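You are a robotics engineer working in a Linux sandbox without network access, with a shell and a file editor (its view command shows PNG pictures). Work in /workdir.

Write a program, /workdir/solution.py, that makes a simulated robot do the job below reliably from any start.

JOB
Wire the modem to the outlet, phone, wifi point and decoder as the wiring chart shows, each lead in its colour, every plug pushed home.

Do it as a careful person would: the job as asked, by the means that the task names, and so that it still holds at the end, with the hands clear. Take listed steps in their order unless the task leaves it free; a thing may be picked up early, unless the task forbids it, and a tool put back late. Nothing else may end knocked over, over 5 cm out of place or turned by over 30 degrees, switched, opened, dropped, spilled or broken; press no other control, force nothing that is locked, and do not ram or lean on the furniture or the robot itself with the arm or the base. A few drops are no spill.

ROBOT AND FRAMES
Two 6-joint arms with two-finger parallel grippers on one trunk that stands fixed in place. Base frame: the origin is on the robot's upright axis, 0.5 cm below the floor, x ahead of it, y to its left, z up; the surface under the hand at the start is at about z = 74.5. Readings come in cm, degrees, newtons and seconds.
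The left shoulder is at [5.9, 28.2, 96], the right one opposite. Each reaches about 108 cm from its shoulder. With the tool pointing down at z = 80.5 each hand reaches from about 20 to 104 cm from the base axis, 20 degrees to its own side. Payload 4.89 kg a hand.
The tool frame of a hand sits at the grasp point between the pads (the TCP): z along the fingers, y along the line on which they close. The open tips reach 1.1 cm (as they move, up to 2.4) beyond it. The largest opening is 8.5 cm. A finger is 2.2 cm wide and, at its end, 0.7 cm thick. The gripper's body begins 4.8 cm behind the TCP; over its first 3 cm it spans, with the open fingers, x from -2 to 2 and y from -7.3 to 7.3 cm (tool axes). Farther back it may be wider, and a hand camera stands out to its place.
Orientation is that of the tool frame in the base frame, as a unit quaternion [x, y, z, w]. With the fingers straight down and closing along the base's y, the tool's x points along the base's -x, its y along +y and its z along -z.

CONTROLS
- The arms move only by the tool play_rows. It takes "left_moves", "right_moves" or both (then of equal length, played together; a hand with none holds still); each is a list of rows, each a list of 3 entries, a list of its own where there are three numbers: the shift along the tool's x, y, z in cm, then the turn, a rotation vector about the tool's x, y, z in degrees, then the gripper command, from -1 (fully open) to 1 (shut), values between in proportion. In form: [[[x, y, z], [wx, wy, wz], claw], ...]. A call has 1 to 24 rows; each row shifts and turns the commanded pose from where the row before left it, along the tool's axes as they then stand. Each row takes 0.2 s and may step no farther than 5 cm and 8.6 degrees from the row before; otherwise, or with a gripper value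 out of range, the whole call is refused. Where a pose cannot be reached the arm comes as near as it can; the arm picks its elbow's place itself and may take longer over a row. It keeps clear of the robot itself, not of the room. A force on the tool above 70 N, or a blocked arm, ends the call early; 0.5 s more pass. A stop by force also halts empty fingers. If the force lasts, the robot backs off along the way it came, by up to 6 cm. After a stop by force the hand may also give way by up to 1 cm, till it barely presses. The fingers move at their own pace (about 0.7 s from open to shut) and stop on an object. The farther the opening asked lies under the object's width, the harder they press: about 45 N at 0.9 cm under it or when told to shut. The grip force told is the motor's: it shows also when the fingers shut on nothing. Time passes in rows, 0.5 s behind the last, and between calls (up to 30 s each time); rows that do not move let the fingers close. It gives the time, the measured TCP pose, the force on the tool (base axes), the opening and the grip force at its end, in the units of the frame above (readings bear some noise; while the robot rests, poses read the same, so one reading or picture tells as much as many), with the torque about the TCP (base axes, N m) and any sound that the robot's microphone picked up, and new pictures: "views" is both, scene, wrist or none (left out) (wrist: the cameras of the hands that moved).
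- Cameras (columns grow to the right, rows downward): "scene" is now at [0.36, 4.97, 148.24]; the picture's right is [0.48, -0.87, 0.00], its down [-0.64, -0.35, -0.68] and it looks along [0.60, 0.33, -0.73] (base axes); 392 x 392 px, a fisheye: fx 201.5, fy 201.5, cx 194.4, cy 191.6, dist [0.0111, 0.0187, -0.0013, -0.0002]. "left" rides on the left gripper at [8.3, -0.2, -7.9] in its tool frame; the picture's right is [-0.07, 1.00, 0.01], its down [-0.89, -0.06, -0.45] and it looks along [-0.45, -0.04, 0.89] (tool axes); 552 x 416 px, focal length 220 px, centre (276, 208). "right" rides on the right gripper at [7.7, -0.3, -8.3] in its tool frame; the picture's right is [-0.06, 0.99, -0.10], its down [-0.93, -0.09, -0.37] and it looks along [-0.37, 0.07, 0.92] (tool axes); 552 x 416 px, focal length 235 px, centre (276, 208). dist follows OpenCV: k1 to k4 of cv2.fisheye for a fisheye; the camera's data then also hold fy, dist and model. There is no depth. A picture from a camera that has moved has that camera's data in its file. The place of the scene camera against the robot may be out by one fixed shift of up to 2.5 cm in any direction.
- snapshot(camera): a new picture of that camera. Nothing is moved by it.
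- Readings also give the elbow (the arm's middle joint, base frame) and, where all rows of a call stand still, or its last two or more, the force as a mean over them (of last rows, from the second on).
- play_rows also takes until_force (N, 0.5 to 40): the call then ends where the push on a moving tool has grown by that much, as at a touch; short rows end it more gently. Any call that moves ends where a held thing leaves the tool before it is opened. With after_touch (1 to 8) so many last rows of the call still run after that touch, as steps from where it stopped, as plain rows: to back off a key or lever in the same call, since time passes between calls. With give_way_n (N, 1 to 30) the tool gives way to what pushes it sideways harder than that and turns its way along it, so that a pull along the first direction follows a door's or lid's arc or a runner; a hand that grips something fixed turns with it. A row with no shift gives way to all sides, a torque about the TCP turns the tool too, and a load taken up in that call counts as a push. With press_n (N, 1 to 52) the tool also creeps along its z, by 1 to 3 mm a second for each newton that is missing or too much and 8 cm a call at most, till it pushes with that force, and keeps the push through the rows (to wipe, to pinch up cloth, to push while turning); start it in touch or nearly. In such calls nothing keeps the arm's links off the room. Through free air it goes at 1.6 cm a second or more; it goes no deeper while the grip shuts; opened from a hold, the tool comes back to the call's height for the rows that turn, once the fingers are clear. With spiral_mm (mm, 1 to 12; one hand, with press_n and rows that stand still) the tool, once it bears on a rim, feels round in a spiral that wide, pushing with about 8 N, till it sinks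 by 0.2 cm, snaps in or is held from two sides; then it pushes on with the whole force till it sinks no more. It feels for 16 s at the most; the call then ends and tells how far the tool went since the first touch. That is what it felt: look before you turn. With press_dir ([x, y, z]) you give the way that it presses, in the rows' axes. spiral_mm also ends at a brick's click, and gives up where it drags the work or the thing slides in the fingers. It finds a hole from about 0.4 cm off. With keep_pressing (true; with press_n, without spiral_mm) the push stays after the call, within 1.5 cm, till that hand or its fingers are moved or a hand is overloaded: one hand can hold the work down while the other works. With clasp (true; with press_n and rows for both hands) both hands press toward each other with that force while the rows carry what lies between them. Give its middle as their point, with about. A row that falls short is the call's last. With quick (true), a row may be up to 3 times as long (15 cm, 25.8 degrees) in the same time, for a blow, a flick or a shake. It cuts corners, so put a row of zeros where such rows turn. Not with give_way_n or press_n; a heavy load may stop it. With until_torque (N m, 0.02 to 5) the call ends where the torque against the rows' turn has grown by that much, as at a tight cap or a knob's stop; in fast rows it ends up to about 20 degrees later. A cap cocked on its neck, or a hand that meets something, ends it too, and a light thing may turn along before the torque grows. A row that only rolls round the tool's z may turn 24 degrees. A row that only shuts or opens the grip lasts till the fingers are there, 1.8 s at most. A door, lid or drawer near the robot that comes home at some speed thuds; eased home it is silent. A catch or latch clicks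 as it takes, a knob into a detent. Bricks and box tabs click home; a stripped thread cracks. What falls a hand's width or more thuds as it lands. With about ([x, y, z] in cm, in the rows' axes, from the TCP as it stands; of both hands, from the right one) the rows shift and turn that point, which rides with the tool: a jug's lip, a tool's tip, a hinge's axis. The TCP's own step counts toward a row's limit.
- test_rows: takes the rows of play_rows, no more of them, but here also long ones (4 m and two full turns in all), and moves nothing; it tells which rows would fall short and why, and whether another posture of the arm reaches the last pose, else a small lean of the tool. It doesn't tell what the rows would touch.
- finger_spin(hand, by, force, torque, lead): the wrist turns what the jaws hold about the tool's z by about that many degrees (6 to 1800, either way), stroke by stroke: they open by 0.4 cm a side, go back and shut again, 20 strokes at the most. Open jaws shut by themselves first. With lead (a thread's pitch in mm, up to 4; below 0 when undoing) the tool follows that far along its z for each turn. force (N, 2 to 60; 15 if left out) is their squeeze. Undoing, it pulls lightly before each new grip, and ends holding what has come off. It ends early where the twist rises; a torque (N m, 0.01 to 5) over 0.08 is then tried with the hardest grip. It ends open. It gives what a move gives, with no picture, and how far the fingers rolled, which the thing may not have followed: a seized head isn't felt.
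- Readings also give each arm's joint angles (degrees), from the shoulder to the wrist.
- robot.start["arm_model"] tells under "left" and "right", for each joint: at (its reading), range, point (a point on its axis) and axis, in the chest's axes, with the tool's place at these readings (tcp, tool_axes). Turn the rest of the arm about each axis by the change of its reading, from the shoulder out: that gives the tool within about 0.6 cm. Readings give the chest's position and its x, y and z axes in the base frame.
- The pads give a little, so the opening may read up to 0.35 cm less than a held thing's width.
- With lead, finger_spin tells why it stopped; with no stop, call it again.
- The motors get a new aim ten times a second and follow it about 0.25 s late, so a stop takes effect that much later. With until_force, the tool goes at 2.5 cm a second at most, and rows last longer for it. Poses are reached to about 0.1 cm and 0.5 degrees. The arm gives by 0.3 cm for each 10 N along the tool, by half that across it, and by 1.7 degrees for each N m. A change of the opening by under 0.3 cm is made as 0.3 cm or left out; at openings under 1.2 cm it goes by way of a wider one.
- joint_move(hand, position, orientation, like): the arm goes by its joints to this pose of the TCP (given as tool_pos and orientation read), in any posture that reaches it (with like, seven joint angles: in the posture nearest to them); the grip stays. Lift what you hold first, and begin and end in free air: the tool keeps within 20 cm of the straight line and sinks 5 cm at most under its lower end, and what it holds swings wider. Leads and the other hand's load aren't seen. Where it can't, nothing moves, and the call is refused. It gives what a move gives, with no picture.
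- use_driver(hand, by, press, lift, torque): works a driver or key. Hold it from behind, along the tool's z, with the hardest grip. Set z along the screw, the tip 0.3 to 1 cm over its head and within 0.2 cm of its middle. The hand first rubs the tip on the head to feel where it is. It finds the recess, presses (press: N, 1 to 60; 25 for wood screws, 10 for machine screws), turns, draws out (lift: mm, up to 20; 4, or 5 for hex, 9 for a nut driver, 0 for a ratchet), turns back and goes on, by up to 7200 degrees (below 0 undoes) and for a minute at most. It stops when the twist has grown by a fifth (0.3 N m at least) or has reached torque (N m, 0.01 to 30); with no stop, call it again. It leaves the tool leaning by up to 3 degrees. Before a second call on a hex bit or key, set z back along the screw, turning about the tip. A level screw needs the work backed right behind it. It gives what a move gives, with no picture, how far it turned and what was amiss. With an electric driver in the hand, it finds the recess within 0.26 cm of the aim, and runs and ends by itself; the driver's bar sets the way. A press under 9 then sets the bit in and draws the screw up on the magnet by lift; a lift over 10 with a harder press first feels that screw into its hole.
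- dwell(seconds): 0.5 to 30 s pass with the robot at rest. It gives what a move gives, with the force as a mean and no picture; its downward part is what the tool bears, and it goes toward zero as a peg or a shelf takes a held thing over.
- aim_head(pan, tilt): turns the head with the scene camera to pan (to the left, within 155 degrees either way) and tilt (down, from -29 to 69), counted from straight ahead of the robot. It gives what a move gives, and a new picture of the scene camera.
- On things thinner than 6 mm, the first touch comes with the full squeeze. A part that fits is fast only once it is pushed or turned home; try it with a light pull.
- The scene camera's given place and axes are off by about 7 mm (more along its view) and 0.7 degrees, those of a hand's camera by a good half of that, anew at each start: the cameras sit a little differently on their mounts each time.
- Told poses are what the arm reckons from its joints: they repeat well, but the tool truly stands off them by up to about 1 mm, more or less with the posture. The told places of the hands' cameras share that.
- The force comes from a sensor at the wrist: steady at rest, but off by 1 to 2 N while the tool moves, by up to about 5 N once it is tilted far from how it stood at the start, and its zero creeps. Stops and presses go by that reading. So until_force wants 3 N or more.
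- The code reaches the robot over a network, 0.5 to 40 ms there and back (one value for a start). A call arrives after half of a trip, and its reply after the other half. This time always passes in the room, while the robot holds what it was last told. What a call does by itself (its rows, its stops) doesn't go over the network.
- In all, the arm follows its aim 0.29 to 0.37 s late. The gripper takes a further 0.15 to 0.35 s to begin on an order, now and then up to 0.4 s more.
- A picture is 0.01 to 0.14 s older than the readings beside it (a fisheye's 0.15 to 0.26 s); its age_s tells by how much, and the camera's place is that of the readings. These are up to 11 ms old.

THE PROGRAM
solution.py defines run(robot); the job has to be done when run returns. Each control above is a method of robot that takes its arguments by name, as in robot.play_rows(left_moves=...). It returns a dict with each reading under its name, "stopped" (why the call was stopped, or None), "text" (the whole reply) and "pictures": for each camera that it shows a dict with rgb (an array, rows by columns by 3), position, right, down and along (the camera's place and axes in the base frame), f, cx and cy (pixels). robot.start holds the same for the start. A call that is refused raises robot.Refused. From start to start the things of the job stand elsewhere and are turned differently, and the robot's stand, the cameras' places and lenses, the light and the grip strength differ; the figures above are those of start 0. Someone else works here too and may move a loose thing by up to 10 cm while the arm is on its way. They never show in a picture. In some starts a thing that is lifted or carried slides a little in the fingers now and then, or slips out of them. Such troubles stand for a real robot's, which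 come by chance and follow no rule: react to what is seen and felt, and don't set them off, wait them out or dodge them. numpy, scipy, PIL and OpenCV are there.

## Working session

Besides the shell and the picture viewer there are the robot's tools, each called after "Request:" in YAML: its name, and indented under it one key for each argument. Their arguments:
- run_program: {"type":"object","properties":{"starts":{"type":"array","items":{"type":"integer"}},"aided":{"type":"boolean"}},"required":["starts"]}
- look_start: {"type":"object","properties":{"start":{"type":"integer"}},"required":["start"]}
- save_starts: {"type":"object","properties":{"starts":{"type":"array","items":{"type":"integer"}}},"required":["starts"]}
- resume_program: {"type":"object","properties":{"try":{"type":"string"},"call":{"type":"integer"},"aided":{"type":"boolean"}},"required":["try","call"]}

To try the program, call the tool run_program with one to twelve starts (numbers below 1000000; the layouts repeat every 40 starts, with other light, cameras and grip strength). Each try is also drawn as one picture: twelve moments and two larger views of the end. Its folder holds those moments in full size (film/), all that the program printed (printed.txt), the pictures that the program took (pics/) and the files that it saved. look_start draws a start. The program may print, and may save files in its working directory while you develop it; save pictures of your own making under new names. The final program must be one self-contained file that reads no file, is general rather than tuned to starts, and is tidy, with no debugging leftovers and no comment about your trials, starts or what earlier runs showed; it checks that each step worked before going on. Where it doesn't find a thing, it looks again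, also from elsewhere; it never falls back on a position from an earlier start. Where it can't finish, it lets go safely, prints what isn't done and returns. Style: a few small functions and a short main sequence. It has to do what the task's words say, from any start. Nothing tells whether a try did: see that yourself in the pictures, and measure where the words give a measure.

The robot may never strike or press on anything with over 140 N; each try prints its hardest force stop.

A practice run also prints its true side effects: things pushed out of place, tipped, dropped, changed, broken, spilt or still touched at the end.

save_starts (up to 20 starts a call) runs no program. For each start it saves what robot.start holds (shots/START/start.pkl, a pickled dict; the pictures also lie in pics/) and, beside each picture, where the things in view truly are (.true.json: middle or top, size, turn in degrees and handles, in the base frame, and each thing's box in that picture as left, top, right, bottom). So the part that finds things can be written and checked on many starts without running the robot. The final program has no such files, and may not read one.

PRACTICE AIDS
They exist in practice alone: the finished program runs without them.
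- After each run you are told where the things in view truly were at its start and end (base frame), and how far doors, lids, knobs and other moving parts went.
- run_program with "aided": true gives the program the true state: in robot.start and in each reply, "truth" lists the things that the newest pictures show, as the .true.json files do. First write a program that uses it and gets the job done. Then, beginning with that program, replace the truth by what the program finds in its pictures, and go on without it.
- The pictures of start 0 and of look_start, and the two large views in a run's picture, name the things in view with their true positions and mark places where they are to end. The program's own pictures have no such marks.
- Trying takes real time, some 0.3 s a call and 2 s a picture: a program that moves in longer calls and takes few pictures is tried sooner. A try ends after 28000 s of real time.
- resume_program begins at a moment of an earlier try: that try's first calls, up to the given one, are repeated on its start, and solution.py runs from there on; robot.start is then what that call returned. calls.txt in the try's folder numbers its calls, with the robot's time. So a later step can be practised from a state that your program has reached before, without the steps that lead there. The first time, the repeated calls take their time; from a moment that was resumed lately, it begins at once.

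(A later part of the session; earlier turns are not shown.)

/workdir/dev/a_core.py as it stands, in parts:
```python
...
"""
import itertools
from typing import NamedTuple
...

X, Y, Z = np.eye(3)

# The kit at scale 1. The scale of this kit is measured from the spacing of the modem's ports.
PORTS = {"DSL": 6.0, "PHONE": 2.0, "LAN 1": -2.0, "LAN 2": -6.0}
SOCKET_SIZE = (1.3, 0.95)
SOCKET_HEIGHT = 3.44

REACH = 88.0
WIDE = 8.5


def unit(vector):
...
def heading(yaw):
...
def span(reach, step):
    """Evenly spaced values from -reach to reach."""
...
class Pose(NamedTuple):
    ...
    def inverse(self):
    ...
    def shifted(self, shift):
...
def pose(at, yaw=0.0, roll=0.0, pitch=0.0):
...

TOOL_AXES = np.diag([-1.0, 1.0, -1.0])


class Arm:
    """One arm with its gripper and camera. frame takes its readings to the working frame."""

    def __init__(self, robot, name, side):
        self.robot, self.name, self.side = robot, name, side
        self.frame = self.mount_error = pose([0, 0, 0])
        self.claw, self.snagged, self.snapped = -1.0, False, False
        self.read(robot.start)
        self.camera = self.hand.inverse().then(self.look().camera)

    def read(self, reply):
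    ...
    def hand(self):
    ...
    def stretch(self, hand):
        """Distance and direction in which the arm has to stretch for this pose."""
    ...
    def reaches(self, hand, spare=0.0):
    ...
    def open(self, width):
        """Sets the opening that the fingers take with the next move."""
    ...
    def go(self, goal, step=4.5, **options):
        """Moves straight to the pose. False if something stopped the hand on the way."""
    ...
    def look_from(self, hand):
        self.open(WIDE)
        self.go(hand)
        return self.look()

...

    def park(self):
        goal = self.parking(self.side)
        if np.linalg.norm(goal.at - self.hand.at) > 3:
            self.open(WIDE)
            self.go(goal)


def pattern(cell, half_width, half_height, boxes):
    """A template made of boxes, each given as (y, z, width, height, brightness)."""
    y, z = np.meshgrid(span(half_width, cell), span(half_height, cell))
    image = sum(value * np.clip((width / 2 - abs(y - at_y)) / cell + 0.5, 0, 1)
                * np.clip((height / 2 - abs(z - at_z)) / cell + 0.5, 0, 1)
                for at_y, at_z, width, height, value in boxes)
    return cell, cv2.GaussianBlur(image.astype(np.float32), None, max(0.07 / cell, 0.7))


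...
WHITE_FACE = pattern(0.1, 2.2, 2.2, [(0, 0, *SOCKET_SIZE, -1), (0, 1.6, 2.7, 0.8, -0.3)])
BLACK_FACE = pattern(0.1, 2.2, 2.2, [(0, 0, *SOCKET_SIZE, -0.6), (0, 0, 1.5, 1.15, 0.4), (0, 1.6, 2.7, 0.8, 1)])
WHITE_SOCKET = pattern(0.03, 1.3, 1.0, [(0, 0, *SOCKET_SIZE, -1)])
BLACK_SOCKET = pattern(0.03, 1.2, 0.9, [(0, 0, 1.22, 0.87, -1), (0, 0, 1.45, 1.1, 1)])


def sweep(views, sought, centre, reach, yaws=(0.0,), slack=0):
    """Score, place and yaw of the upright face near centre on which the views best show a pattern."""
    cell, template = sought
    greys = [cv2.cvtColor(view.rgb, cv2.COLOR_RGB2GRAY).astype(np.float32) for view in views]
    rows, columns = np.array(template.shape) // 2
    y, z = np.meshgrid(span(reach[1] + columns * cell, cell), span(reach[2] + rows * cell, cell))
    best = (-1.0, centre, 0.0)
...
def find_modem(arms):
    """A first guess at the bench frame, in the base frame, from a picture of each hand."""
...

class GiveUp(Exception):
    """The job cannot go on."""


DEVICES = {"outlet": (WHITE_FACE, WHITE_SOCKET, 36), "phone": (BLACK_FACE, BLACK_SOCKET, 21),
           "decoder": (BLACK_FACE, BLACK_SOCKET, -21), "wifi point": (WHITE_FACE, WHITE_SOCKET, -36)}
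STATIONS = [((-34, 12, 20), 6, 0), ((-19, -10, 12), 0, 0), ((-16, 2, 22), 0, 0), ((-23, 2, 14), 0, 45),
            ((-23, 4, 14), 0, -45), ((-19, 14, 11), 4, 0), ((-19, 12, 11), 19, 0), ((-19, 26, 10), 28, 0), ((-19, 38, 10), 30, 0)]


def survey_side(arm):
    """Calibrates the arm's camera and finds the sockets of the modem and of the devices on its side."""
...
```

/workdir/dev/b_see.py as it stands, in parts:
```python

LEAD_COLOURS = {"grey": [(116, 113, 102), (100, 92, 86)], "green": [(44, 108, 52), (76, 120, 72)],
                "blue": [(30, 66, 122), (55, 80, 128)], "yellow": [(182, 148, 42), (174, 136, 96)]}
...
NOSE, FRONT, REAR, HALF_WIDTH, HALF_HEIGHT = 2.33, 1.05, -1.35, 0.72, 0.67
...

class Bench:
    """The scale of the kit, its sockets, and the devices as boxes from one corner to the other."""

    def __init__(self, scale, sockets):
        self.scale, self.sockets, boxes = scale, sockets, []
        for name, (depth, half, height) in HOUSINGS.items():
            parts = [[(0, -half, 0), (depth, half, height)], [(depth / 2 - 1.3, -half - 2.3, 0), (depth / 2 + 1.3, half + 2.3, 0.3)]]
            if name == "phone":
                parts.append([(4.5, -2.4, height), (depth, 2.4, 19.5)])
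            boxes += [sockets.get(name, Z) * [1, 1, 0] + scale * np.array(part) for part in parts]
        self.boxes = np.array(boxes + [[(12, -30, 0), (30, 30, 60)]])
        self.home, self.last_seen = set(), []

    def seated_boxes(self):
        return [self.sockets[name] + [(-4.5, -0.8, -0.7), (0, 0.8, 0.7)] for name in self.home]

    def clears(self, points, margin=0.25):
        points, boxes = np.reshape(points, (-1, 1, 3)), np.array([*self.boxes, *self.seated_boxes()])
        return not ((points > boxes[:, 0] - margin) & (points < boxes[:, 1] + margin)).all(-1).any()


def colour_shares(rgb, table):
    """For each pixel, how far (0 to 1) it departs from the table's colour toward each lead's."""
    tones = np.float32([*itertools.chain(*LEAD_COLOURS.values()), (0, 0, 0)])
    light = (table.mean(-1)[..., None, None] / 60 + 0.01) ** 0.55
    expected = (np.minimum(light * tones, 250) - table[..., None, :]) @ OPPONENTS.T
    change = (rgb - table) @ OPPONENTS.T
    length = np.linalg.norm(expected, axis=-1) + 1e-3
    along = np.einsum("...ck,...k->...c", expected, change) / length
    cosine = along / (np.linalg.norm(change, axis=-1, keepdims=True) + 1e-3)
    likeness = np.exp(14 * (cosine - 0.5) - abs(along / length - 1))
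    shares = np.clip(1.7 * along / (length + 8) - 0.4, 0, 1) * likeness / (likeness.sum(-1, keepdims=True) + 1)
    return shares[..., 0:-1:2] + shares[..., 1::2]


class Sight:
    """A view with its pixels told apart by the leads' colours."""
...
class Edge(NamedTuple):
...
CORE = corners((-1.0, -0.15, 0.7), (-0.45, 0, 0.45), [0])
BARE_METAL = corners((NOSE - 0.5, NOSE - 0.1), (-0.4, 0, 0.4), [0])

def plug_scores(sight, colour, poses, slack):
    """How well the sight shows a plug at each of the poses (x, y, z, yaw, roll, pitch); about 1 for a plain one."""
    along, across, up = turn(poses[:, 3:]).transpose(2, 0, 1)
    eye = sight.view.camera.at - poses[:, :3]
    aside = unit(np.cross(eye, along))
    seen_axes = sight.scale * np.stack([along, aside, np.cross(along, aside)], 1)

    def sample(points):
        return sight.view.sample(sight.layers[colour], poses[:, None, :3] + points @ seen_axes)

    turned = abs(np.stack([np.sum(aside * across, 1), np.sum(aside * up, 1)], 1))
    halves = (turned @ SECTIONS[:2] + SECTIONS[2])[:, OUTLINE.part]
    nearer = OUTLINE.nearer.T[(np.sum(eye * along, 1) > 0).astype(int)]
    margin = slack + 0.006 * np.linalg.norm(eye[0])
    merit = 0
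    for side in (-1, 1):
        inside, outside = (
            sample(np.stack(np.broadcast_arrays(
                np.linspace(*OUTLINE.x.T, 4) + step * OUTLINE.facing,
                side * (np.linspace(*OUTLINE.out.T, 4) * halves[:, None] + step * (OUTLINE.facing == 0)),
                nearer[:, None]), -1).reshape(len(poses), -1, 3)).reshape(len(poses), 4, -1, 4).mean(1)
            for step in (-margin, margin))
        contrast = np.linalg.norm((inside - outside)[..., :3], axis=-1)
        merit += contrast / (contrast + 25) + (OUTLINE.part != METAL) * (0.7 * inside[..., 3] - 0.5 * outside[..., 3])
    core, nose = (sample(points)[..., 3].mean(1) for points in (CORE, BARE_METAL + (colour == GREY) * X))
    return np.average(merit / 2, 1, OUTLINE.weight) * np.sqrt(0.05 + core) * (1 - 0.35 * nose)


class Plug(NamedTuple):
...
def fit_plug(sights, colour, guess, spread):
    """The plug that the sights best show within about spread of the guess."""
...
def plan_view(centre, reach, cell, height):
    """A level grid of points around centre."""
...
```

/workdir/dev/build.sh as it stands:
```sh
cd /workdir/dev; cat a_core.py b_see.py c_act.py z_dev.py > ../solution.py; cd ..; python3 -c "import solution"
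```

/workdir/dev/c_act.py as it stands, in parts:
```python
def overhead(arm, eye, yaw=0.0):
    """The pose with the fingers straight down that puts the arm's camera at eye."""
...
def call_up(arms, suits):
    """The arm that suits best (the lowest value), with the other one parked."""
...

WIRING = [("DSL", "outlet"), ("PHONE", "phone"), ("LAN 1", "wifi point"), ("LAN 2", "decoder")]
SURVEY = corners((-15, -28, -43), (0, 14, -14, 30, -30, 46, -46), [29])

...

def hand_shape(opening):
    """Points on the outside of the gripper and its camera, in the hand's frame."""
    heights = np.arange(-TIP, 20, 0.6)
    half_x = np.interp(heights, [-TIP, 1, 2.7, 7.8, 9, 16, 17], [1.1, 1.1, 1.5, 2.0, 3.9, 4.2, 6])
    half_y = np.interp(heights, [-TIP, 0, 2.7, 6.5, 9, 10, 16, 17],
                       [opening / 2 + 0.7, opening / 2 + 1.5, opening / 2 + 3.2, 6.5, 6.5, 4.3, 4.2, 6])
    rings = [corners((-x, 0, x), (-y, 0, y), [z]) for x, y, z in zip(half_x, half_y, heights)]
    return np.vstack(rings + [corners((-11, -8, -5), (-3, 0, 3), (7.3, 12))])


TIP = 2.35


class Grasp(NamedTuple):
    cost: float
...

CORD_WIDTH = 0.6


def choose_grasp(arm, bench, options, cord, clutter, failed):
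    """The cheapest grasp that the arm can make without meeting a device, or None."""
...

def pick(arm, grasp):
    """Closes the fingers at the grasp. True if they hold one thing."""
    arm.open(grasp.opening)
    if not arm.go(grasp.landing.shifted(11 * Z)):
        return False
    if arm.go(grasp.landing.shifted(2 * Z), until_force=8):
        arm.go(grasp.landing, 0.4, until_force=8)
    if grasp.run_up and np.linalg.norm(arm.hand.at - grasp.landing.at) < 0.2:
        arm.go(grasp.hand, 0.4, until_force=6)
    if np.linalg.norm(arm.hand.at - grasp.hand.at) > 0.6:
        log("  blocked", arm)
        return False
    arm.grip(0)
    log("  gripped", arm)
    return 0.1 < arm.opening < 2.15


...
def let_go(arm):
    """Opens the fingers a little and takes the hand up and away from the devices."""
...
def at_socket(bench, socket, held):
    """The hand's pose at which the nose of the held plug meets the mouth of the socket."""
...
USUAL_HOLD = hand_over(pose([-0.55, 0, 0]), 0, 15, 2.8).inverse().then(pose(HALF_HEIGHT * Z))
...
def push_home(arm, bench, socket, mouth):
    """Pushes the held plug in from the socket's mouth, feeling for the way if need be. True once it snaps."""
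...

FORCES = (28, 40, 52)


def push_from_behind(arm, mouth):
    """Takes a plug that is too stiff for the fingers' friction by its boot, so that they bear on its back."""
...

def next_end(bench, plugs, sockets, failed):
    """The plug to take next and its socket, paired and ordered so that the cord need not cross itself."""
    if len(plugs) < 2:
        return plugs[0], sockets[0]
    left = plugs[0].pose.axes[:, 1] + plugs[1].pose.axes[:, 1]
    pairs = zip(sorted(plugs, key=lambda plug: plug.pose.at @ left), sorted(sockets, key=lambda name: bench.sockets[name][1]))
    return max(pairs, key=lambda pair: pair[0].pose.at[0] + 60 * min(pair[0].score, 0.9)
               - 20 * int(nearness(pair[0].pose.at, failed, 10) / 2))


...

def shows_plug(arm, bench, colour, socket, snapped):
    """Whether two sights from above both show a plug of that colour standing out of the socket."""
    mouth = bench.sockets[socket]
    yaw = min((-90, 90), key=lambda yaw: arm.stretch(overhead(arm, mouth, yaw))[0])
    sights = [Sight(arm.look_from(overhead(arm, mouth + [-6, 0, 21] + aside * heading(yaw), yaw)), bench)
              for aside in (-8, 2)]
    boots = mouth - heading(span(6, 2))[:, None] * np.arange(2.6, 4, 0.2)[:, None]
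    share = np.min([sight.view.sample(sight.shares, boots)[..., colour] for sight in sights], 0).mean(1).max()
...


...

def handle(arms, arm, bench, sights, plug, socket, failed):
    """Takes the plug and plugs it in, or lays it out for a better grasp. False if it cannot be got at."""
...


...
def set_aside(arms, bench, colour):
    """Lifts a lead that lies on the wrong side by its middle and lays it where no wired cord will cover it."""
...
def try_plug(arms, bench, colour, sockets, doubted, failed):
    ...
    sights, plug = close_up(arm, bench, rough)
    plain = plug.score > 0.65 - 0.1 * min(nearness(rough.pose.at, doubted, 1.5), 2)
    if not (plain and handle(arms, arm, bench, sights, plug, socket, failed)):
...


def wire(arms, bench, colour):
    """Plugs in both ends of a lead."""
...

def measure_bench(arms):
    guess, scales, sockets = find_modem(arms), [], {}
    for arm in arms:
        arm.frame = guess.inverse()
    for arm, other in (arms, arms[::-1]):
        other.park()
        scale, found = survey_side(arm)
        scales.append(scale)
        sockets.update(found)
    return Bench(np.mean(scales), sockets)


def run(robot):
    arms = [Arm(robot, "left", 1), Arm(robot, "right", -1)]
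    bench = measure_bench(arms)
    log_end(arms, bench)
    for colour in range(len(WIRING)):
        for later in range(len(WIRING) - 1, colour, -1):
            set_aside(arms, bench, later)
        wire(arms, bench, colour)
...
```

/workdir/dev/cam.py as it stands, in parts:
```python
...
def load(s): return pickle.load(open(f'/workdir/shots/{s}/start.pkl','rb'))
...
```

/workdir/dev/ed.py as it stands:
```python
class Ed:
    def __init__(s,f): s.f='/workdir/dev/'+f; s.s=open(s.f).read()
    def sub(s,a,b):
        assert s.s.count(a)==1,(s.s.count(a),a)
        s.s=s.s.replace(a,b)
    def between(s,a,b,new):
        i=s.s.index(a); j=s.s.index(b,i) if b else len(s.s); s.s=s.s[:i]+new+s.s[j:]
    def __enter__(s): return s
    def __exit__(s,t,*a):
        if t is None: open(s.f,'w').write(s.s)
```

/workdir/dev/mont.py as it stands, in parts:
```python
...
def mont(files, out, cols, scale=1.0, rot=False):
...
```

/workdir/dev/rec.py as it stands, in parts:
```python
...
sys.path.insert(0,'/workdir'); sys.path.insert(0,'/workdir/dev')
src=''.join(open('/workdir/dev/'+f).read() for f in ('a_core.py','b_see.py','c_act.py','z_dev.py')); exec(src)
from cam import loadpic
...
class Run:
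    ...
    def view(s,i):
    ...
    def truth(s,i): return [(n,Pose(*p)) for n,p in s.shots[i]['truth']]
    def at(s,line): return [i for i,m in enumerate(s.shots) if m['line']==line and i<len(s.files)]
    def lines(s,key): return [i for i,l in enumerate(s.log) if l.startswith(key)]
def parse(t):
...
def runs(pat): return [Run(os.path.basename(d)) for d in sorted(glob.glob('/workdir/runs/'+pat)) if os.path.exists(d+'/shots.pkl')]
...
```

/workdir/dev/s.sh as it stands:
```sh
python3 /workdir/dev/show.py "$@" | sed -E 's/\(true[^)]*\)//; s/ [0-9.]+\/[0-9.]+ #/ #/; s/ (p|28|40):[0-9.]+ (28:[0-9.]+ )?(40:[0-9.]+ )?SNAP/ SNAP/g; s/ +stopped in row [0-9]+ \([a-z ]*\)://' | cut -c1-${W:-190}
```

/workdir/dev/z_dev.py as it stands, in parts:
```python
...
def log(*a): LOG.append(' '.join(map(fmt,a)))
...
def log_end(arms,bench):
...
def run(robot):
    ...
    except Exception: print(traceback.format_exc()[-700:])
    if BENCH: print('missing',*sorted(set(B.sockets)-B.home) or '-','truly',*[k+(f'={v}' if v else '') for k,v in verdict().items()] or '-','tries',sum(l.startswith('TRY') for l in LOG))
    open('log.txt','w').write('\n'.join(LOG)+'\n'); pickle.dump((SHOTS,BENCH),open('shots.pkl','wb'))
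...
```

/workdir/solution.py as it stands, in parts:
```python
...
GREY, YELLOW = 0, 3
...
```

View /workdir/v/a.png

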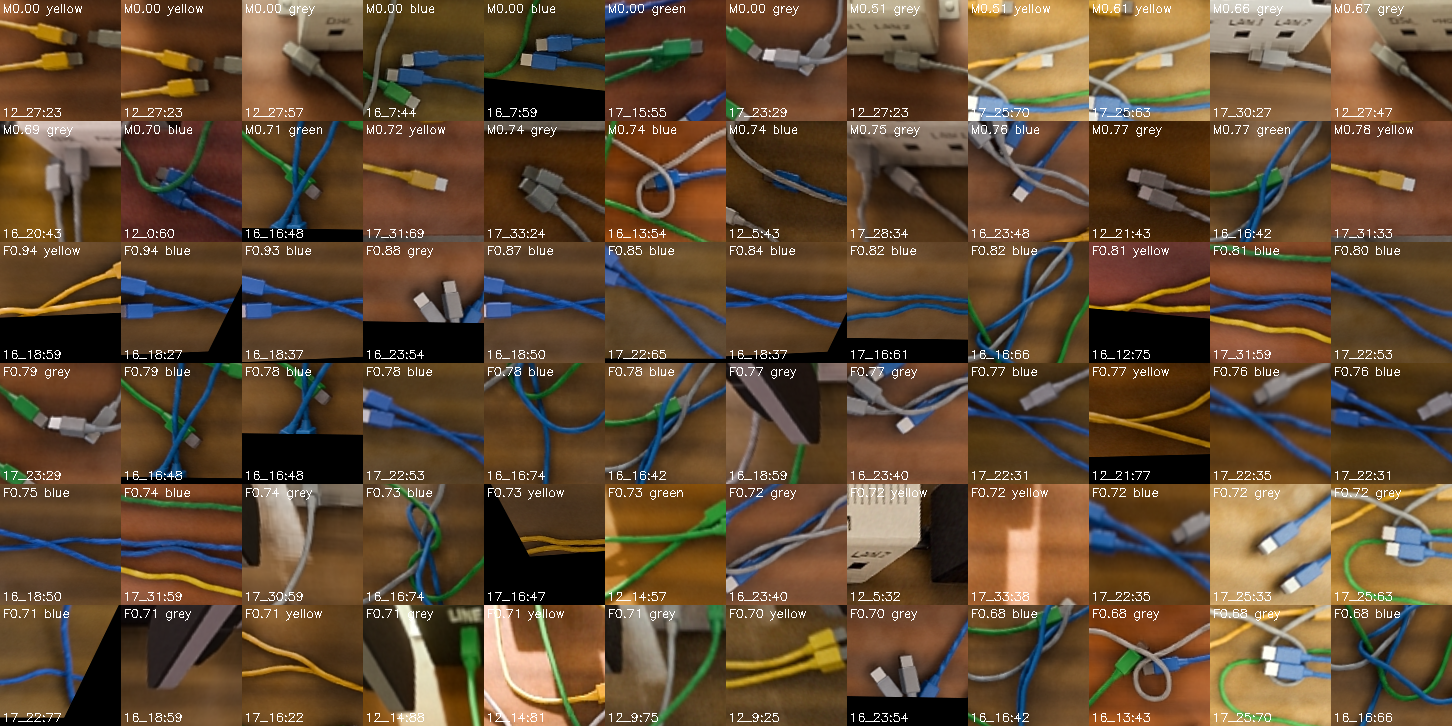

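```bash
cd /workdir/dev; python3 - <<'E'
from ed import Ed
with Ed('b_see.py') as e:
    e.sub('(NOSE - 0.5, NOSE - 0.1), (-0.4, 0, 0.4), [0])','[NOSE - 0.2], span(0.8, 0.2), [0])')
    e.sub('(1 - 0.35 * nose)','np.minimum(1.05 - 0.5 * nose, 1)')
E
time python3 t15.py '01[267]_*' 4; cd ..; sh dev/s.sh 017_start28; grep -n -A22 "TRY phone" runs/017_start29/log.txt | cut -c1-200 | head -30
```

```text
grey 148 [0.66 0.76 0.82 0.95 1.05] false [107, 38, 11, 1] 249
green 193 [0.81 0.93 1.   1.11 1.18] false [54, 18, 1, 0] 249
blue 258 [0.82 0.92 1.04 1.15 1.22] false [53, 25, 21, 3] 249
yellow 133 [0.58 0.82 0.94 1.09 1.25] false [45, 19, 8, 1] 249
0 s1 aside l cord #0 op0.37
1 s5 DSL r 1.03@-10.2,-3.8,1.0/127,-3,-6 body #1 op1.4 SNAP
2 s2 outlet r 0.53@-1.6,4.0,0.7/53
3 s0 draw r cord #2 op0.44 shift -11.0,28.7,2.6/-82,0,5
4 s2 outlet l 0.61@-0.8,26.7,0.7/-169
5 s0 draw r cord #3 op0.0
6 s5 outlet l 0.30@-7.4,25.0,0.7/-9(FALSE)
7 s0 draw r cord #4 op0.0
8 s2 outlet l 0.32@-14.5,26.1,0.7/174(FALSE)
9 s0 draw r cord #5 op0.0
10 s5 outlet l 0.75@-0.9,26.8,0.7/-167 cord #6 op1.31 shift -19.2,38.0,2.7/-71,0,30
11 s1 outlet l 0.95@-17.7,37.8,1.3/26,7,-18 body #7 op1.31 SQUARE rol0.76 reg1.4 SNAP
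12 s4 phone r 0.97@-17.0,4.8,0.7/-71 body #8 op1.4 SNAP
13 s1 PHONE r 0.96@-27.2,4.3,0.7/-86 body #9 op1.4 SNAP
14 s2 wifi point r 1.01@-25.3,9.0,0.7/129 body-slide #10 op1.4 SNAP
15 s2 LAN 1 r 1.10@-22.8,-15.8,0.7/79 body #11 op1.4 SNAP
16 s1 LAN 2 r 1.14@-36.0,7.2,0.7/-88 body-slide #12 op1.45 HELD 0.6,-0.0,-2.2/0,0,-16 true 0.3,-0.0,-2.2/0,0,-16 SNAP
17 s1 decoder l 1.26@-41.6,-3.5,0.7/-157 body #13 op1.4 shift -18.0,-5.3,2.7/-34,0,15
18 s3 decoder r 1.25@-17.5,-13.1,0.7/-95 body #14 op1.45 SNAP sock outlet 0.32@-1.30
80:TRY phone left 413.30
81-  close left green:0.86@-15.91,14.12,0.68/-97,0,-0(true -15.90,14.07,0.88/83,0,5) green:0.88@-15.95,14.05,0.84/-98,-3,6(true -15.90,14.07,0.88/83,0,5) False
82-  covered 0.00
83-  grasp 0.10 0.13 -15.77,15.27,2.70/-97,0,15 2.80 True 0
84-  picture 3
85-  gripped -15.84,15.24,3.23/-97,-0,15 F[-1  1  1] op1.44  
86-  in hand 0.44,0.00,-2.75/-0,0,-15 0.11,0.01,-2.44/180,-0,21
87-  pushed [0.6  0.08 0.08] -2.95,21.58,6.14/-0,-0,14 F[-16   2   3] op1.44  
88-  push 28 [0.62 0.06 0.1 ] -2.93,21.56,6.16/0,0,13 F[-30   3   5] op1.44  
89-  push 40 [0.76 0.05 0.03] -2.79,21.55,6.09/0,0,13 F[-36   2   5] op1.44  
90-  push 52 [ 1.92  0.06 -0.43] -1.63,21.56,5.63/0,0,13 F[-27   3  -4] op1.44  
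91-  pushed [ 1.92  0.06 -0.46] -1.63,21.56,5.60/0,0,13 F[-15   3  -6] op1.44  
92-  push 28 [ 1.97  0.06 -0.47] -1.58,21.56,5.59/0,0,13 F[-26   3  -4] op1.44  
93-  push 40 [ 2.03  0.04 -0.45] -1.52,21.54,5.61/0,0,12 F[-40   5  -3] op1.44  
94-  push 52 [ 2.06  0.04 -0.44] -1.49,21.54,5.62/0,0,11 F[-52   5   0] op1.44  
95-  boot -5.04,21.48,5.36/-0,0,15 F[ 2 -1 -1] op0.0  
96-  socket phone green:0.33@-1.16,21.50,3.51/-0,0,-0(FALSE)
97-  gripped -3.01,21.48,5.62/0,0,15 F[1 1 0] op0.0  
98-  socket phone green:0.34@-1.16,21.50,3.51/-0,0,-0(FALSE)
99-  survey left [-15.62  14.84  29.69] green:0.92@-16.83,17.91,0.68/-115,0,-0(true -16.78,17.87,0.68/65,0,-0) green:0.58@-12.32,30.51,0.68/82,0,-0(FALSE) grey:0.54@-12.27,32.63,0.68/56,0,-0(FALSE)
100-TRY PHONE left 503.90
101-  close left green:0.90@-16.74,17.87,0.68/-115,0,-0(true -16.78,17.87,0.68/65,0,-0) green:0.91@-16.74,17.91,0.79/-115,3,-2(true -16.78,17.87,0.68/65,0,-0) False
102-  covered 0.00
--
387:TRY phone left 1702.80
388-  close left green:0.73@-1.80,16.47,0.68/50,0,-0(true -1.81,16.59,0.68/-129,0,-0) green:0.80@-1.70,16.44,0.56/49,-15,-2(true -1.81,16.59,0.68/-129,0,-0) False
389-  covered 0.00
390-  grasp 0.10 0.14 -2.55,15.59,2.70/50,0,15 2.80 True 0
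391-  picture 8
392-  gripped -2.50,15.58,2.77/50,-0,15 F[-2 -1  0] op1.44  
real	4m56.879s
user	9m41.372s
sys	0m1.771s
```

```bash
cd /workdir/dev; cat > t30.py <<'E'
"""socket checks"""
from rec import *
from multiprocessing import Pool
cv2.setNumThreads(1)
def job(name):
    r=Run(name); out=[]
    for l in r.lines('  socket'):
        sock=re.match(r'  socket (.*?) \w+:',r.log[l])[1]; colour=[sock in w for w in WIRING].index(True); I=r.at(l)[-2:]
        if len(I)<2: continue
        r.bench.home=r.shots[I[0]]['home']; S=[Sight(r.view(i),r.bench) for i in I]; mouth=r.bench.sockets[sock]
        boots = mouth - heading(span(6, 2))[:, None] * np.arange(2.6, 4, 0.2)[:, None]
        share = np.min([s.view.sample(s.shares, boots)[..., colour] for s in S], 0).mean(1).max()
        hole = sweep([s.view for s in S], BLACK_SOCKET if sock in('phone','decoder') else WHITE_SOCKET, mouth, (0.12, 0.2, 0.3))[0]
        ok=any(n==NAMES[colour] and np.linalg.norm(p.at-mouth+1.1*X)<.6 for i in I for n,p in r.truth(i))
        ims=[s.view.sample(s.view.rgb,plan_view(mouth-2*X,4,.08,mouth[2])[::-1,::-1])[...,::-1] for s in S]
        out.append((share,hole,ok,name,sock,colour,np.hstack(ims)))
    return out
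R=sum(Pool(2).map(job,[r.name for r in runs(sys.argv[1])]),[]); pickle.dump(R,open('/tmp/sock.pkl','wb'))
R.sort(key=lambda a:a[0]); ims=[]
for c in range(4): print(NAMES[c],np.percentile([a[0] for a in R if a[2] and a[5]==c],[0,5,10,25,50]),np.percentile([a[1] for a in R if a[2] and a[5]==c],[50,90,100]))
for a in [a for a in R if a[2]][:21]+[a for a in R if not a[2]][:21]:
    im=a[-1].copy(); cv2.putText(im,f'{a[0]:.2f} h{a[1]:.2f} {a[2]:d} {a[3][1:3]}_{a[3][9:]}',(2,97),0,.4,(255,255,255)); ims.append(im)
mont(ims,'/workdir/v/a.png',7)
E
time python3 t30.py '01[67]_*'
```

```text
grey [0.21 0.63 0.75 0.85 0.9 ] [0.39 0.57 0.65]
green [0.73 0.81 0.92 0.97 0.99] [0.48 0.63 0.67]
blue [0.9  0.92 0.94 0.96 0.97] [0.63 0.66 0.67]
yellow [0.78 0.99 1.   1.   1.  ] [0.33 0.42 0.44]
real	0m39.316s
user	1m7.575s
sys	0m2.597s
```

View /workdir/v/a.png

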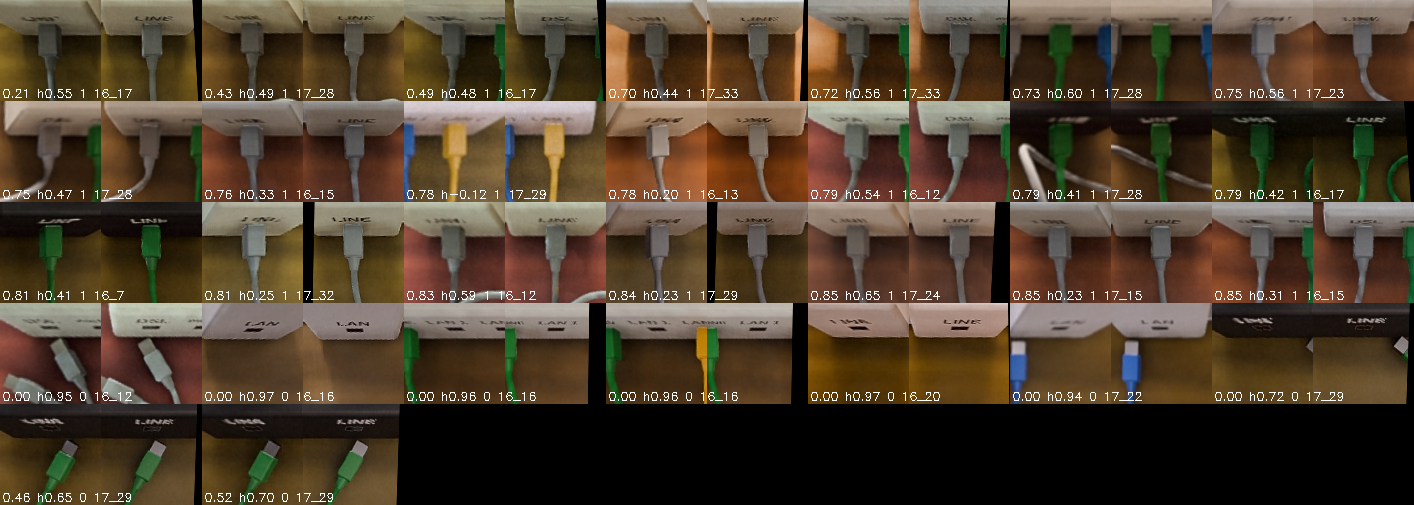

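```bash
cd /workdir/dev; python3 - <<'E'
from ed import Ed
with Ed('c_act.py') as e:
    e.between('def shows_plug','def handle','''def shows_plug(arm, bench, colour, socket):
    """Whether two sights from above both show a plug of that colour standing out of the socket."""
    mouth = bench.sockets[socket]
    yaw = min((-90, 90), key=lambda yaw: arm.stretch(overhead(arm, mouth, yaw))[0])
    sights = [Sight(arm.look_from(overhead(arm, mouth + [-6, 0, 21] + aside * heading(yaw), yaw)), bench)
              for aside in (-8, 2)]
    lines = mouth - heading(span(6, 2))[:, None] * np.arange(2.6 if colour == GREY else 1, 4, 0.2)[:, None]
    share = np.min([sight.view.sample(sight.shares, lines)[..., colour] for sight in sights], 0).mean(1).max()
    log("  socket", socket, Plug(share, pose(mouth - 1.1 * X), colour))
    if colour == GREY:
        hole = sweep([sight.view for sight in sights], WHITE_SOCKET, mouth, (0.12, 0.2, 0.3))[0]
        return hole < 0.72 + 0.15 * share
    return share > 0.55


def secure(arms, bench, colour, socket):
    """Looks whether the socket holds its plug. One that was not heard to snap is pushed home."""
    snapped = socket in bench.home
    bench.home.discard(socket)
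    mouth = at_socket(bench, socket, USUAL_HOLD)
    arm = call_up(arms, lambda arm: (not arm.reaches(mouth, 6), not arm.reaches(mouth), np.linalg.norm(arm.hand.at - mouth.at)))
    present = shows_plug(arm, bench, colour, socket)
    if present and not snapped:
        gripped = pick(arm, Grasp(0, mouth.shifted(0.6 * X), 2.4, True))
        if gripped:
            push_home(arm, bench, socket, mouth)
        let_go(arm)
        present = gripped and shows_plug(arm, bench, colour, socket)
    if present:
        bench.home.add(socket)


''')
E
sed -i 's/np.arange(2.6, 4, 0.2)/np.arange(2.6 if colour==0 else 1, 4, 0.2)/' t30.py; python3 t30.py '01[67]_*'; python3 -c "
import pickle; print([round(float(a[0]),2) for a in pickle.load(open('/tmp/sock.pkl','rb')) if not a[2]])"; python3 resume.py 017_start25 18 "wire(arms,bench,3); [a.park() for a in arms]"
```

```text
grey [0.21 0.63 0.75 0.85 0.9 ] [0.39 0.57 0.65]
green [0.6  0.68 0.91 0.98 1.  ] [0.48 0.63 0.67]
blue [0.81 0.94 0.94 0.97 0.98] [0.63 0.66 0.67]
yellow [0.81 0.95 0.98 0.99 1.  ] [0.33 0.42 0.44]
[0.0, 0.0, 0.0, 0.0, 0.0, 0.0, 0.22, 0.24, 0.0]
call 417
```

```bash
cd /workdir/dev; sed -i 's/return share > 0.55/return share > 0.42/' c_act.py; python3 resume.py 017_start25 18 "wire(arms,bench,3); [a.park() for a in arms]"
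```

```text
call 417
```

Request:
resume_program:
  try: "017_start25"
  call: 417
  aided: true

```text
start 25: the program ran to its end; ended at 1452 s after 286 calls; force stops 0; side effects: none; picture: runs/018_start25/film.png
truly, at the start (base frame, cm): grey lead middle [72.5, -29.2, 74.1]; grey plug middle [81.2, -17.9, 74.3], turned -49.0 degrees; grey plug middle [78.0, -16.0, 74.2], turned -13.0 degrees; green lead middle [66.9, 12.4, 73.8]; green plug middle [60.8, -1.5, 74.2], turned 166.0 degrees; green plug middle [73.6, -2.2, 74.2], turned -173.0 degrees; blue lead middle [73.7, -25.8, 74.0]; blue plug middle [62.8, -15.6, 74.2], turned 39.0 degrees; blue plug middle [66.6, -13.1, 74.2], turned 40.0 degrees; yellow lead middle [71.5, 28.1, 73.8]; yellow plug middle [74.6, 13.4, 74.2], turned -175.0 degrees; yellow plug middle [79.8, 17.7, 74.2], turned 176.0 degrees
truly, at the end (base frame, cm): grey lead middle [73.8, 16.1, 76.0]; grey plug middle [83.9, 5.1, 77.0], turned -85.0 degrees; grey plug middle [82.2, 34.4, 77.0], turned -85.0 degrees; green lead middle [69.9, 9.1, 75.1]; green plug middle [84.1, 1.1, 77.0], turned -88.0 degrees; green plug middle [83.0, 20.4, 77.0], turned -86.0 degrees; blue lead middle [76.3, -21.1, 75.3]; blue plug middle [86.3, -37.4, 77.0], turned -88.0 degrees; blue plug middle [84.3, -3.1, 77.0], turned -86.0 degrees; yellow lead middle [75.9, -9.0, 76.6]; yellow plug middle [85.5, -22.4, 77.0], turned 93.0 degrees
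missing - truly DSL PHONE LAN 1 LAN 2 outlet phone decoder wifi point tries 14
```

```bash
cd /workdir; W=230 sh dev/s.sh 018_start25
```

```text
0 s1 LAN 2 l 1.09@-4.5,18.8,0.7/-96 cov0.08 cord #0 op1.48 shift -16.2,-3.5,2.7/70,0,30
1 s3 LAN 2 r 0.93@-16.2,1.3,1.1/-125,0,-6 body #1 op1.48 SNAP
2 s5 decoder r 0.72@-8.0,-8.0,0.7/-81 cov1.88 cord #2 op0.24 shift -24.6,-21.8,2.6/-103,0,5
3 s8 decoder r 0.61@-24.1,-21.2,0.7/-44
4 s0 draw r #3
5 s11 decoder r 0.37@-8.2,-2.5,3.4/-77,27,-6(FALSE)
6 s0 draw r #4
7 s11 decoder r 0.29@-7.9,3.4,0.7/111(FALSE)
8 s0 draw r #5
9 s11 decoder r 0.27@-10.9,4.3,0.7/148(FALSE)
10 s0 draw r #6
11 s9 decoder r 0.27@-5.0,-4.6,0.7/-47(FALSE)
12 s0 draw r #7
13 s8 decoder r 0.74@-24.0,-21.3,0.7/-44 body #8 op1.48 HELD 0.5,0.0,-2.3/0,0,-15 true 0.5,-0.0,-2.1/179,0,15 SNAP
```

View /workdir/runs/018_start25/grasps.jpg

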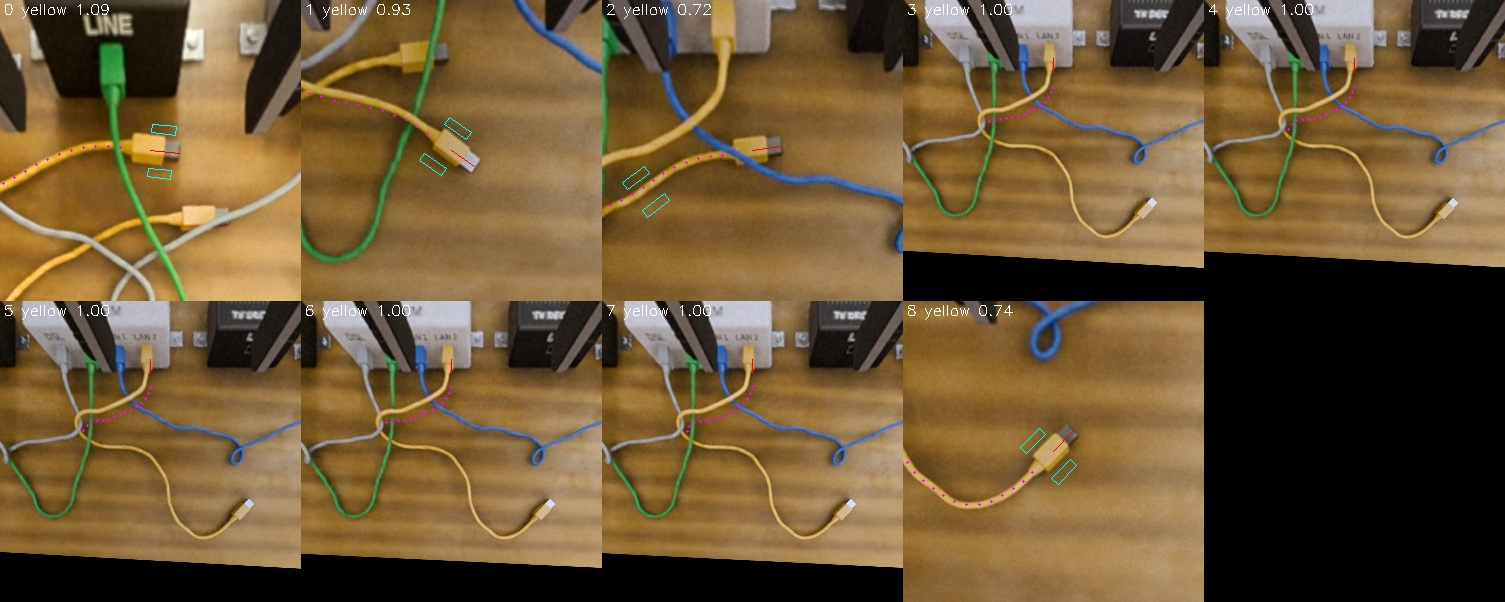

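```bash
cd /workdir/dev; cat > t31.py <<'E'
"""close-up scores, true and false"""
from rec import *
from multiprocessing import Pool
cv2.setNumThreads(1)
def job(a):
    name,l=a; r=Run(name); I=r.at(l)[-2:]; r.bench.home=r.shots[I[0]].get('home',set()); S=[Sight(r.view(i),r.bench) for i in I]
    old=parse(r.log[l]); p=fit_plug(S,old.colour,old.pose,[.6,.6,0,10,0,0]); q=fit_plug(S,old.colour,p.pose.shifted(Z),[.6,.6,.7,8,25,12])
    p=q if q.score>p.score+.1 else p
    ok=any(n==NAMES[p.colour] and np.linalg.norm((t.at-p.pose.at)[:2])<1.5 for i in I for n,t in r.truth(i))
    return p.score,ok,name,l,p.colour
R=Pool(2).map(job,[(r.name,l) for r in runs(sys.argv[1]) for l in r.lines('  close')])
R.sort()
f=lambda L:' '.join(f'{a[0]:.2f}{NAMES[a[4]][:4:3]}' for a in L)
print(len(R),'true',f([a for a in R if a[1]][:25])); print('false',f([a for a in R if not a[1]]))
E
time python3 t31.py '01[2678]_*'
```

```text
643 true 0.42gy 0.51gy 0.51gy 0.56be 0.57gy 0.60be 0.61yl 0.63gy 0.63gy 0.63gy 0.64be 0.65gy 0.67gy 0.67gy 0.67gy 0.67gy 0.68be 0.68gy 0.69be 0.69ge 0.69be 0.70gy 0.70gy 0.70gy 0.70ge
false 0.06yl 0.06yl 0.06yl 0.06yl 0.06yl 0.07yl 0.07yl 0.07yl 0.07be 0.07yl 0.09be 0.09be 0.09yl 0.10yl 0.10yl 0.11yl 0.11yl 0.11yl 0.11yl 0.11yl 0.11yl 0.12be 0.12be 0.12be 0.12be 0.13be 0.13be 0.13be 0.13gy 0.14be 0.14be 0.14be 0.14be 0.15be 0.16gy 0.16gy 0.16gy 0.17gy 0.17be 0.17yl 0.18gy 0.18gy 0.18gy 0.19gy 0.19gy 0.19yl 0.19gy 0.20gy 0.20yl 0.21gy 0.21yl 0.22gy 0.23gy 0.23gy 0.24gy 0.25gy 0.26yl 0.27yl 0.27yl 0.27be 0.28yl 0.29gy 0.30yl 0.30be 0.31yl 0.31be 0.31be 0.31gy 0.31gy 0.32yl 0.32yl 0.32gy 0.32gy 0.33be 0.34gy 0.34be 0.34be 0.34be 0.34be 0.34gy 0.35be 0.35gy 0.35gy 0.35be 0.35be 0.35gy 0.36be 0.36be 0.36be 0.36gy 0.36gy 0.37gy 0.37ge 0.37be 0.37gy 0.37yl 0.37gy 0.38yl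 0.38gy 0.38yl 0.38be 0.38yl 0.38yl 0.40gy 0.41gy 0.43be 0.44ge 0.45be 0.45be 0.53yl 0.56yl
real	2m29.696s
user	4m47.734s
sys	0m6.180s
```

```bash
cd /workdir/dev; python3 - <<'E'
from ed import Ed
with Ed('a_core.py') as e:
    e.sub('''# The kit at scale 1. The scale of this kit is measured from the spacing of the modem's ports.
PORTS = {"DSL": 6.0, "PHONE": 2.0, "LAN 1": -2.0, "LAN 2": -6.0}
SOCKET_SIZE = (1.3, 0.95)
SOCKET_HEIGHT = 3.44

REACH = 88.0
WIDE = 8.5

''','''# The wiring chart: the two sockets of each lead, and its colour (matt, and with a sheen on it).
WIRING = [("DSL", "outlet"), ("PHONE", "phone"), ("LAN 1", "wifi point"), ("LAN 2", "decoder")]
LEAD_COLOURS = {"grey": [(116, 113, 102), (100, 92, 86)], "green": [(44, 108, 52), (76, 120, 72)],
                "blue": [(30, 66, 122), (55, 80, 128)], "yellow": [(182, 148, 42), (174, 136, 96)]}
GREY = 0

# The kit at scale 1. The scale of this kit is measured from the spacing of the modem's ports.
PORTS = {"DSL": 6.0, "PHONE": 2.0, "LAN 1": -2.0, "LAN 2": -6.0}
SOCKET_SIZE, SOCKET_HEIGHT = (1.3, 0.95), 3.44
HOUSINGS = {"modem": (11.5, 9.0, 6.3), "outlet": (4.5, 3.8, 7.6), "phone": (10.0, 4.8, 6.3),
            "decoder": (10.0, 5.6, 6.3), "wifi point": (6.5, 3.8, 11.3)}  # depth, half width, height
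NOSE, FRONT, REAR = 2.33, 1.05, -1.35  # where a plug's metal nose and its body end
HALF_WIDTH, HALF_HEIGHT, CORD_WIDTH = 0.72, 0.67, 0.6

# The robot.
REACH, WIDE = 88.0, 8.5
TIP = 2.35  # how far the nearly shut fingers reach beyond the grasp point
FORCES = (28, 40, 52)  # a plug is pushed with these in turn, till it snaps home
TOOL_AXES = np.diag([-1.0, 1.0, -1.0])


class GiveUp(Exception):
    """The job cannot go on."""


# Geometry, cameras and arms
''')
    e.sub('''X, Y, Z = np.eye(3)
''','''X, Y, Z = np.eye(3)
random = np.random.default_rng(0)
''')
    e.sub('''

TOOL_AXES = np.diag([-1.0, 1.0, -1.0])


class Arm''','''

class Arm''')
    e.sub('''class GiveUp(Exception):
    """The job cannot go on."""


DEVICES = {"outlet": (WHITE_FACE, WHITE_SOCKET, 36), "phone": (BLACK_FACE, BLACK_SOCKET, 21),
           "decoder": (BLACK_FACE, BLACK_SOCKET, -21), "wifi point": (WHITE_FACE, WHITE_SOCKET, -36)}
STATIONS = [((-34, 12, 20), 6, 0), ((-19, -10, 12), 0, 0), ((-16, 2, 22), 0, 0), ((-23, 2, 14), 0, 45),
            ((-23, 4, 14), 0, -45), ((-19, 14, 11), 4, 0), ((-19, 12, 11), 19, 0), ((-19, 26, 10), 28, 0), ((-19, 38, 10), 30, 0)]


''','')
    e.sub('''(0, 0, 1.45, 1.1, 1)])
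''','''(0, 0, 1.45, 1.1, 1)])
# How each device and its socket look, and about how far beside the modem to look for it.
DEVICES = {"outlet": (WHITE_FACE, WHITE_SOCKET, 36), "phone": (BLACK_FACE, BLACK_SOCKET, 21),
           "decoder": (BLACK_FACE, BLACK_SOCKET, -21), "wifi point": (WHITE_FACE, WHITE_SOCKET, -36)}
# From where the left camera looks at the sockets, at which y, and how it is spun. The right one mirrors it.
STATIONS = [((-34, 12, 20), 6, 0), ((-19, -10, 12), 0, 0), ((-16, 2, 22), 0, 0),
            ((-23, 2, 14), 0, 45), ((-23, 4, 14), 0, -45), ((-19, 14, 11), 4, 0),
            ((-19, 12, 11), 19, 0), ((-19, 26, 10), 28, 0), ((-19, 38, 10), 30, 0)]
''')
    e.sub('def pattern(','# Finding the sockets\n\ndef pattern(')
with Ed('b_see.py') as e:
    e.between('LEAD_COLOURS =','class Bench','')
    e.sub('''            parts = [[(0, -half, 0), (depth, half, height)], [(depth / 2 - 1.3, -half - 2.3, 0), (depth / 2 + 1.3, half + 2.3, 0.3)]]
            if name == "phone":
                parts.append([(4.5, -2.4, height), (depth, 2.4, 19.5)])
''','''            housing = [(0, -half, 0), (depth, half, height)]
            feet = [(depth / 2 - 1.3, -half - 2.3, 0), (depth / 2 + 1.3, half + 2.3, 0.3)]
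            handset = [(4.5, -2.4, height), (depth, 2.4, 19.5)]
            parts = [housing, feet, handset] if name == "phone" else [housing, feet]
''')
    e.sub('''        self.boxes = np.array(boxes + [[(12, -30, 0), (30, 30, 60)]])
        self.home, self.last_seen = set(), []
''','''        chart = [(12, -30, 0), (30, 30, 60)]
        self.boxes = np.array([*boxes, chart])
        self.home = set()  # the sockets whose plugs are home
        self.last_seen = []  # loose plugs, to tell where to look first
''')
    e.sub('''def colour_shares(''','''def measure_bench(arms):
    """Puts both arms into the bench frame and finds all sockets."""
    guess, scales, sockets = find_modem(arms), [], {}
    for arm in arms:
        arm.frame = guess.inverse()
    for arm, other in (arms, arms[::-1]):
        other.park()
        scale, found = survey_side(arm)
        scales.append(scale)
        sockets.update(found)
    return Bench(np.mean(scales), sockets)


# Finding the leads

OPPONENTS = np.float32([[0.707, -0.707, 0], [0.408, 0.408, -0.816], [0.2, 0.2, 0.2]])


def colour_shares(''')
with Ed('c_act.py') as e:
    e.sub('''WIRING = [("DSL", "outlet"), ("PHONE", "phone"), ("LAN 1", "wifi point"), ("LAN 2", "decoder")]
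''','')
    e.sub('TIP = 2.35\n\n\n',''); e.sub('CORD_WIDTH = 0.6\n\n\n',''); e.sub('FORCES = (28, 40, 52)\n\n\n','')
    e.sub('def hand_shape(','# Choosing a grasp\n\ndef hand_shape(')
    e.sub('def pick(','# Picking up, carrying and pushing home\n\ndef pick(')
    e.sub('def next_end(','# The job\n\ndef next_end(')
    e.sub('0.65 - 0.1 * min(','0.5 - 0.05 * min(')
    e.between('def measure_bench(',None,'''def check_and_mend(arms, bench):
    """Looks at every plug that went in, and plugs in again what is missing."""
    for _ in range(2):
        for socket in sorted(bench.home, key=lambda name: bench.sockets[name][1]):
            secure(arms, bench, [socket in ends for ends in WIRING].index(True), socket)
        if len(bench.home) == len(bench.sockets):
            return
        for colour in range(len(WIRING)):
            wire(arms, bench, colour)


def withdraw(arm):
    """Sets down what the hand may still hold and takes it gently out of the way."""
    with contextlib.suppress(GiveUp, arm.robot.Refused):
        if arm.claw == 1:
            arm.go(arm.hand.shifted((TIP + 1 - arm.hand.at[2]) * Z), until_force=5)
            let_go(arm)
        arm.park(until_force=7)


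def run(robot):
    arms, home = [Arm(robot, "left", 1), Arm(robot, "right", -1)], set()
    try:
        bench = measure_bench(arms)
        log_end(arms, bench)
        home = bench.home
        for colour in range(len(WIRING)):
            for later in range(len(WIRING) - 1, colour, -1):
                set_aside(arms, bench, later)
            wire(arms, bench, colour)
        check_and_mend(arms, bench)
    except (GiveUp, robot.Refused) as reason:
        print("Stopped:", reason)
    for arm in arms:
        withdraw(arm)
    missing = [socket for ends in WIRING for socket in ends if socket not in home]
    print("Not plugged in: " + ", ".join(missing) if missing else "All eight plugs are home.")
''')
with Ed('a_core.py') as e:
    e.sub('import itertools','import contextlib\nimport itertools')
    e.sub('''    def park(self):''','''    def park(self, **options):''')
    e.sub('''            self.open(WIDE)
            self.go(goal)''','''            self.open(WIDE)
            self.go(goal, **options)''')
with Ed('z_dev.py') as e:
    e.sub("print('missing',*sorted(set(B.sockets)-B.home) or '-','truly',","print('truly',")
E
cat > final.sh <<'E'
cd /workdir/dev; cat a_core.py b_see.py c_act.py | grep -vE '^\s*log(_[a-z]+)?\(' > ../solution.py
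python3 -m py_compile ../solution.py && rm -rf ../__pycache__; grep -nE 'log|truth' ../solution.py; wc -l ../solution.py
E
sh final.sh; awk 'length>120{print FILENAME":"FNR": "length}' a_core.py b_see.py c_act.py; sh build.sh
```

```text
1086 ../solution.py
a_core.py:217: 121
c_act.py:57: 121
c_act.py:94: 125
c_act.py:385: 122
c_act.py:400: 127
c_act.py:419: 126
c_act.py:453: 128
```

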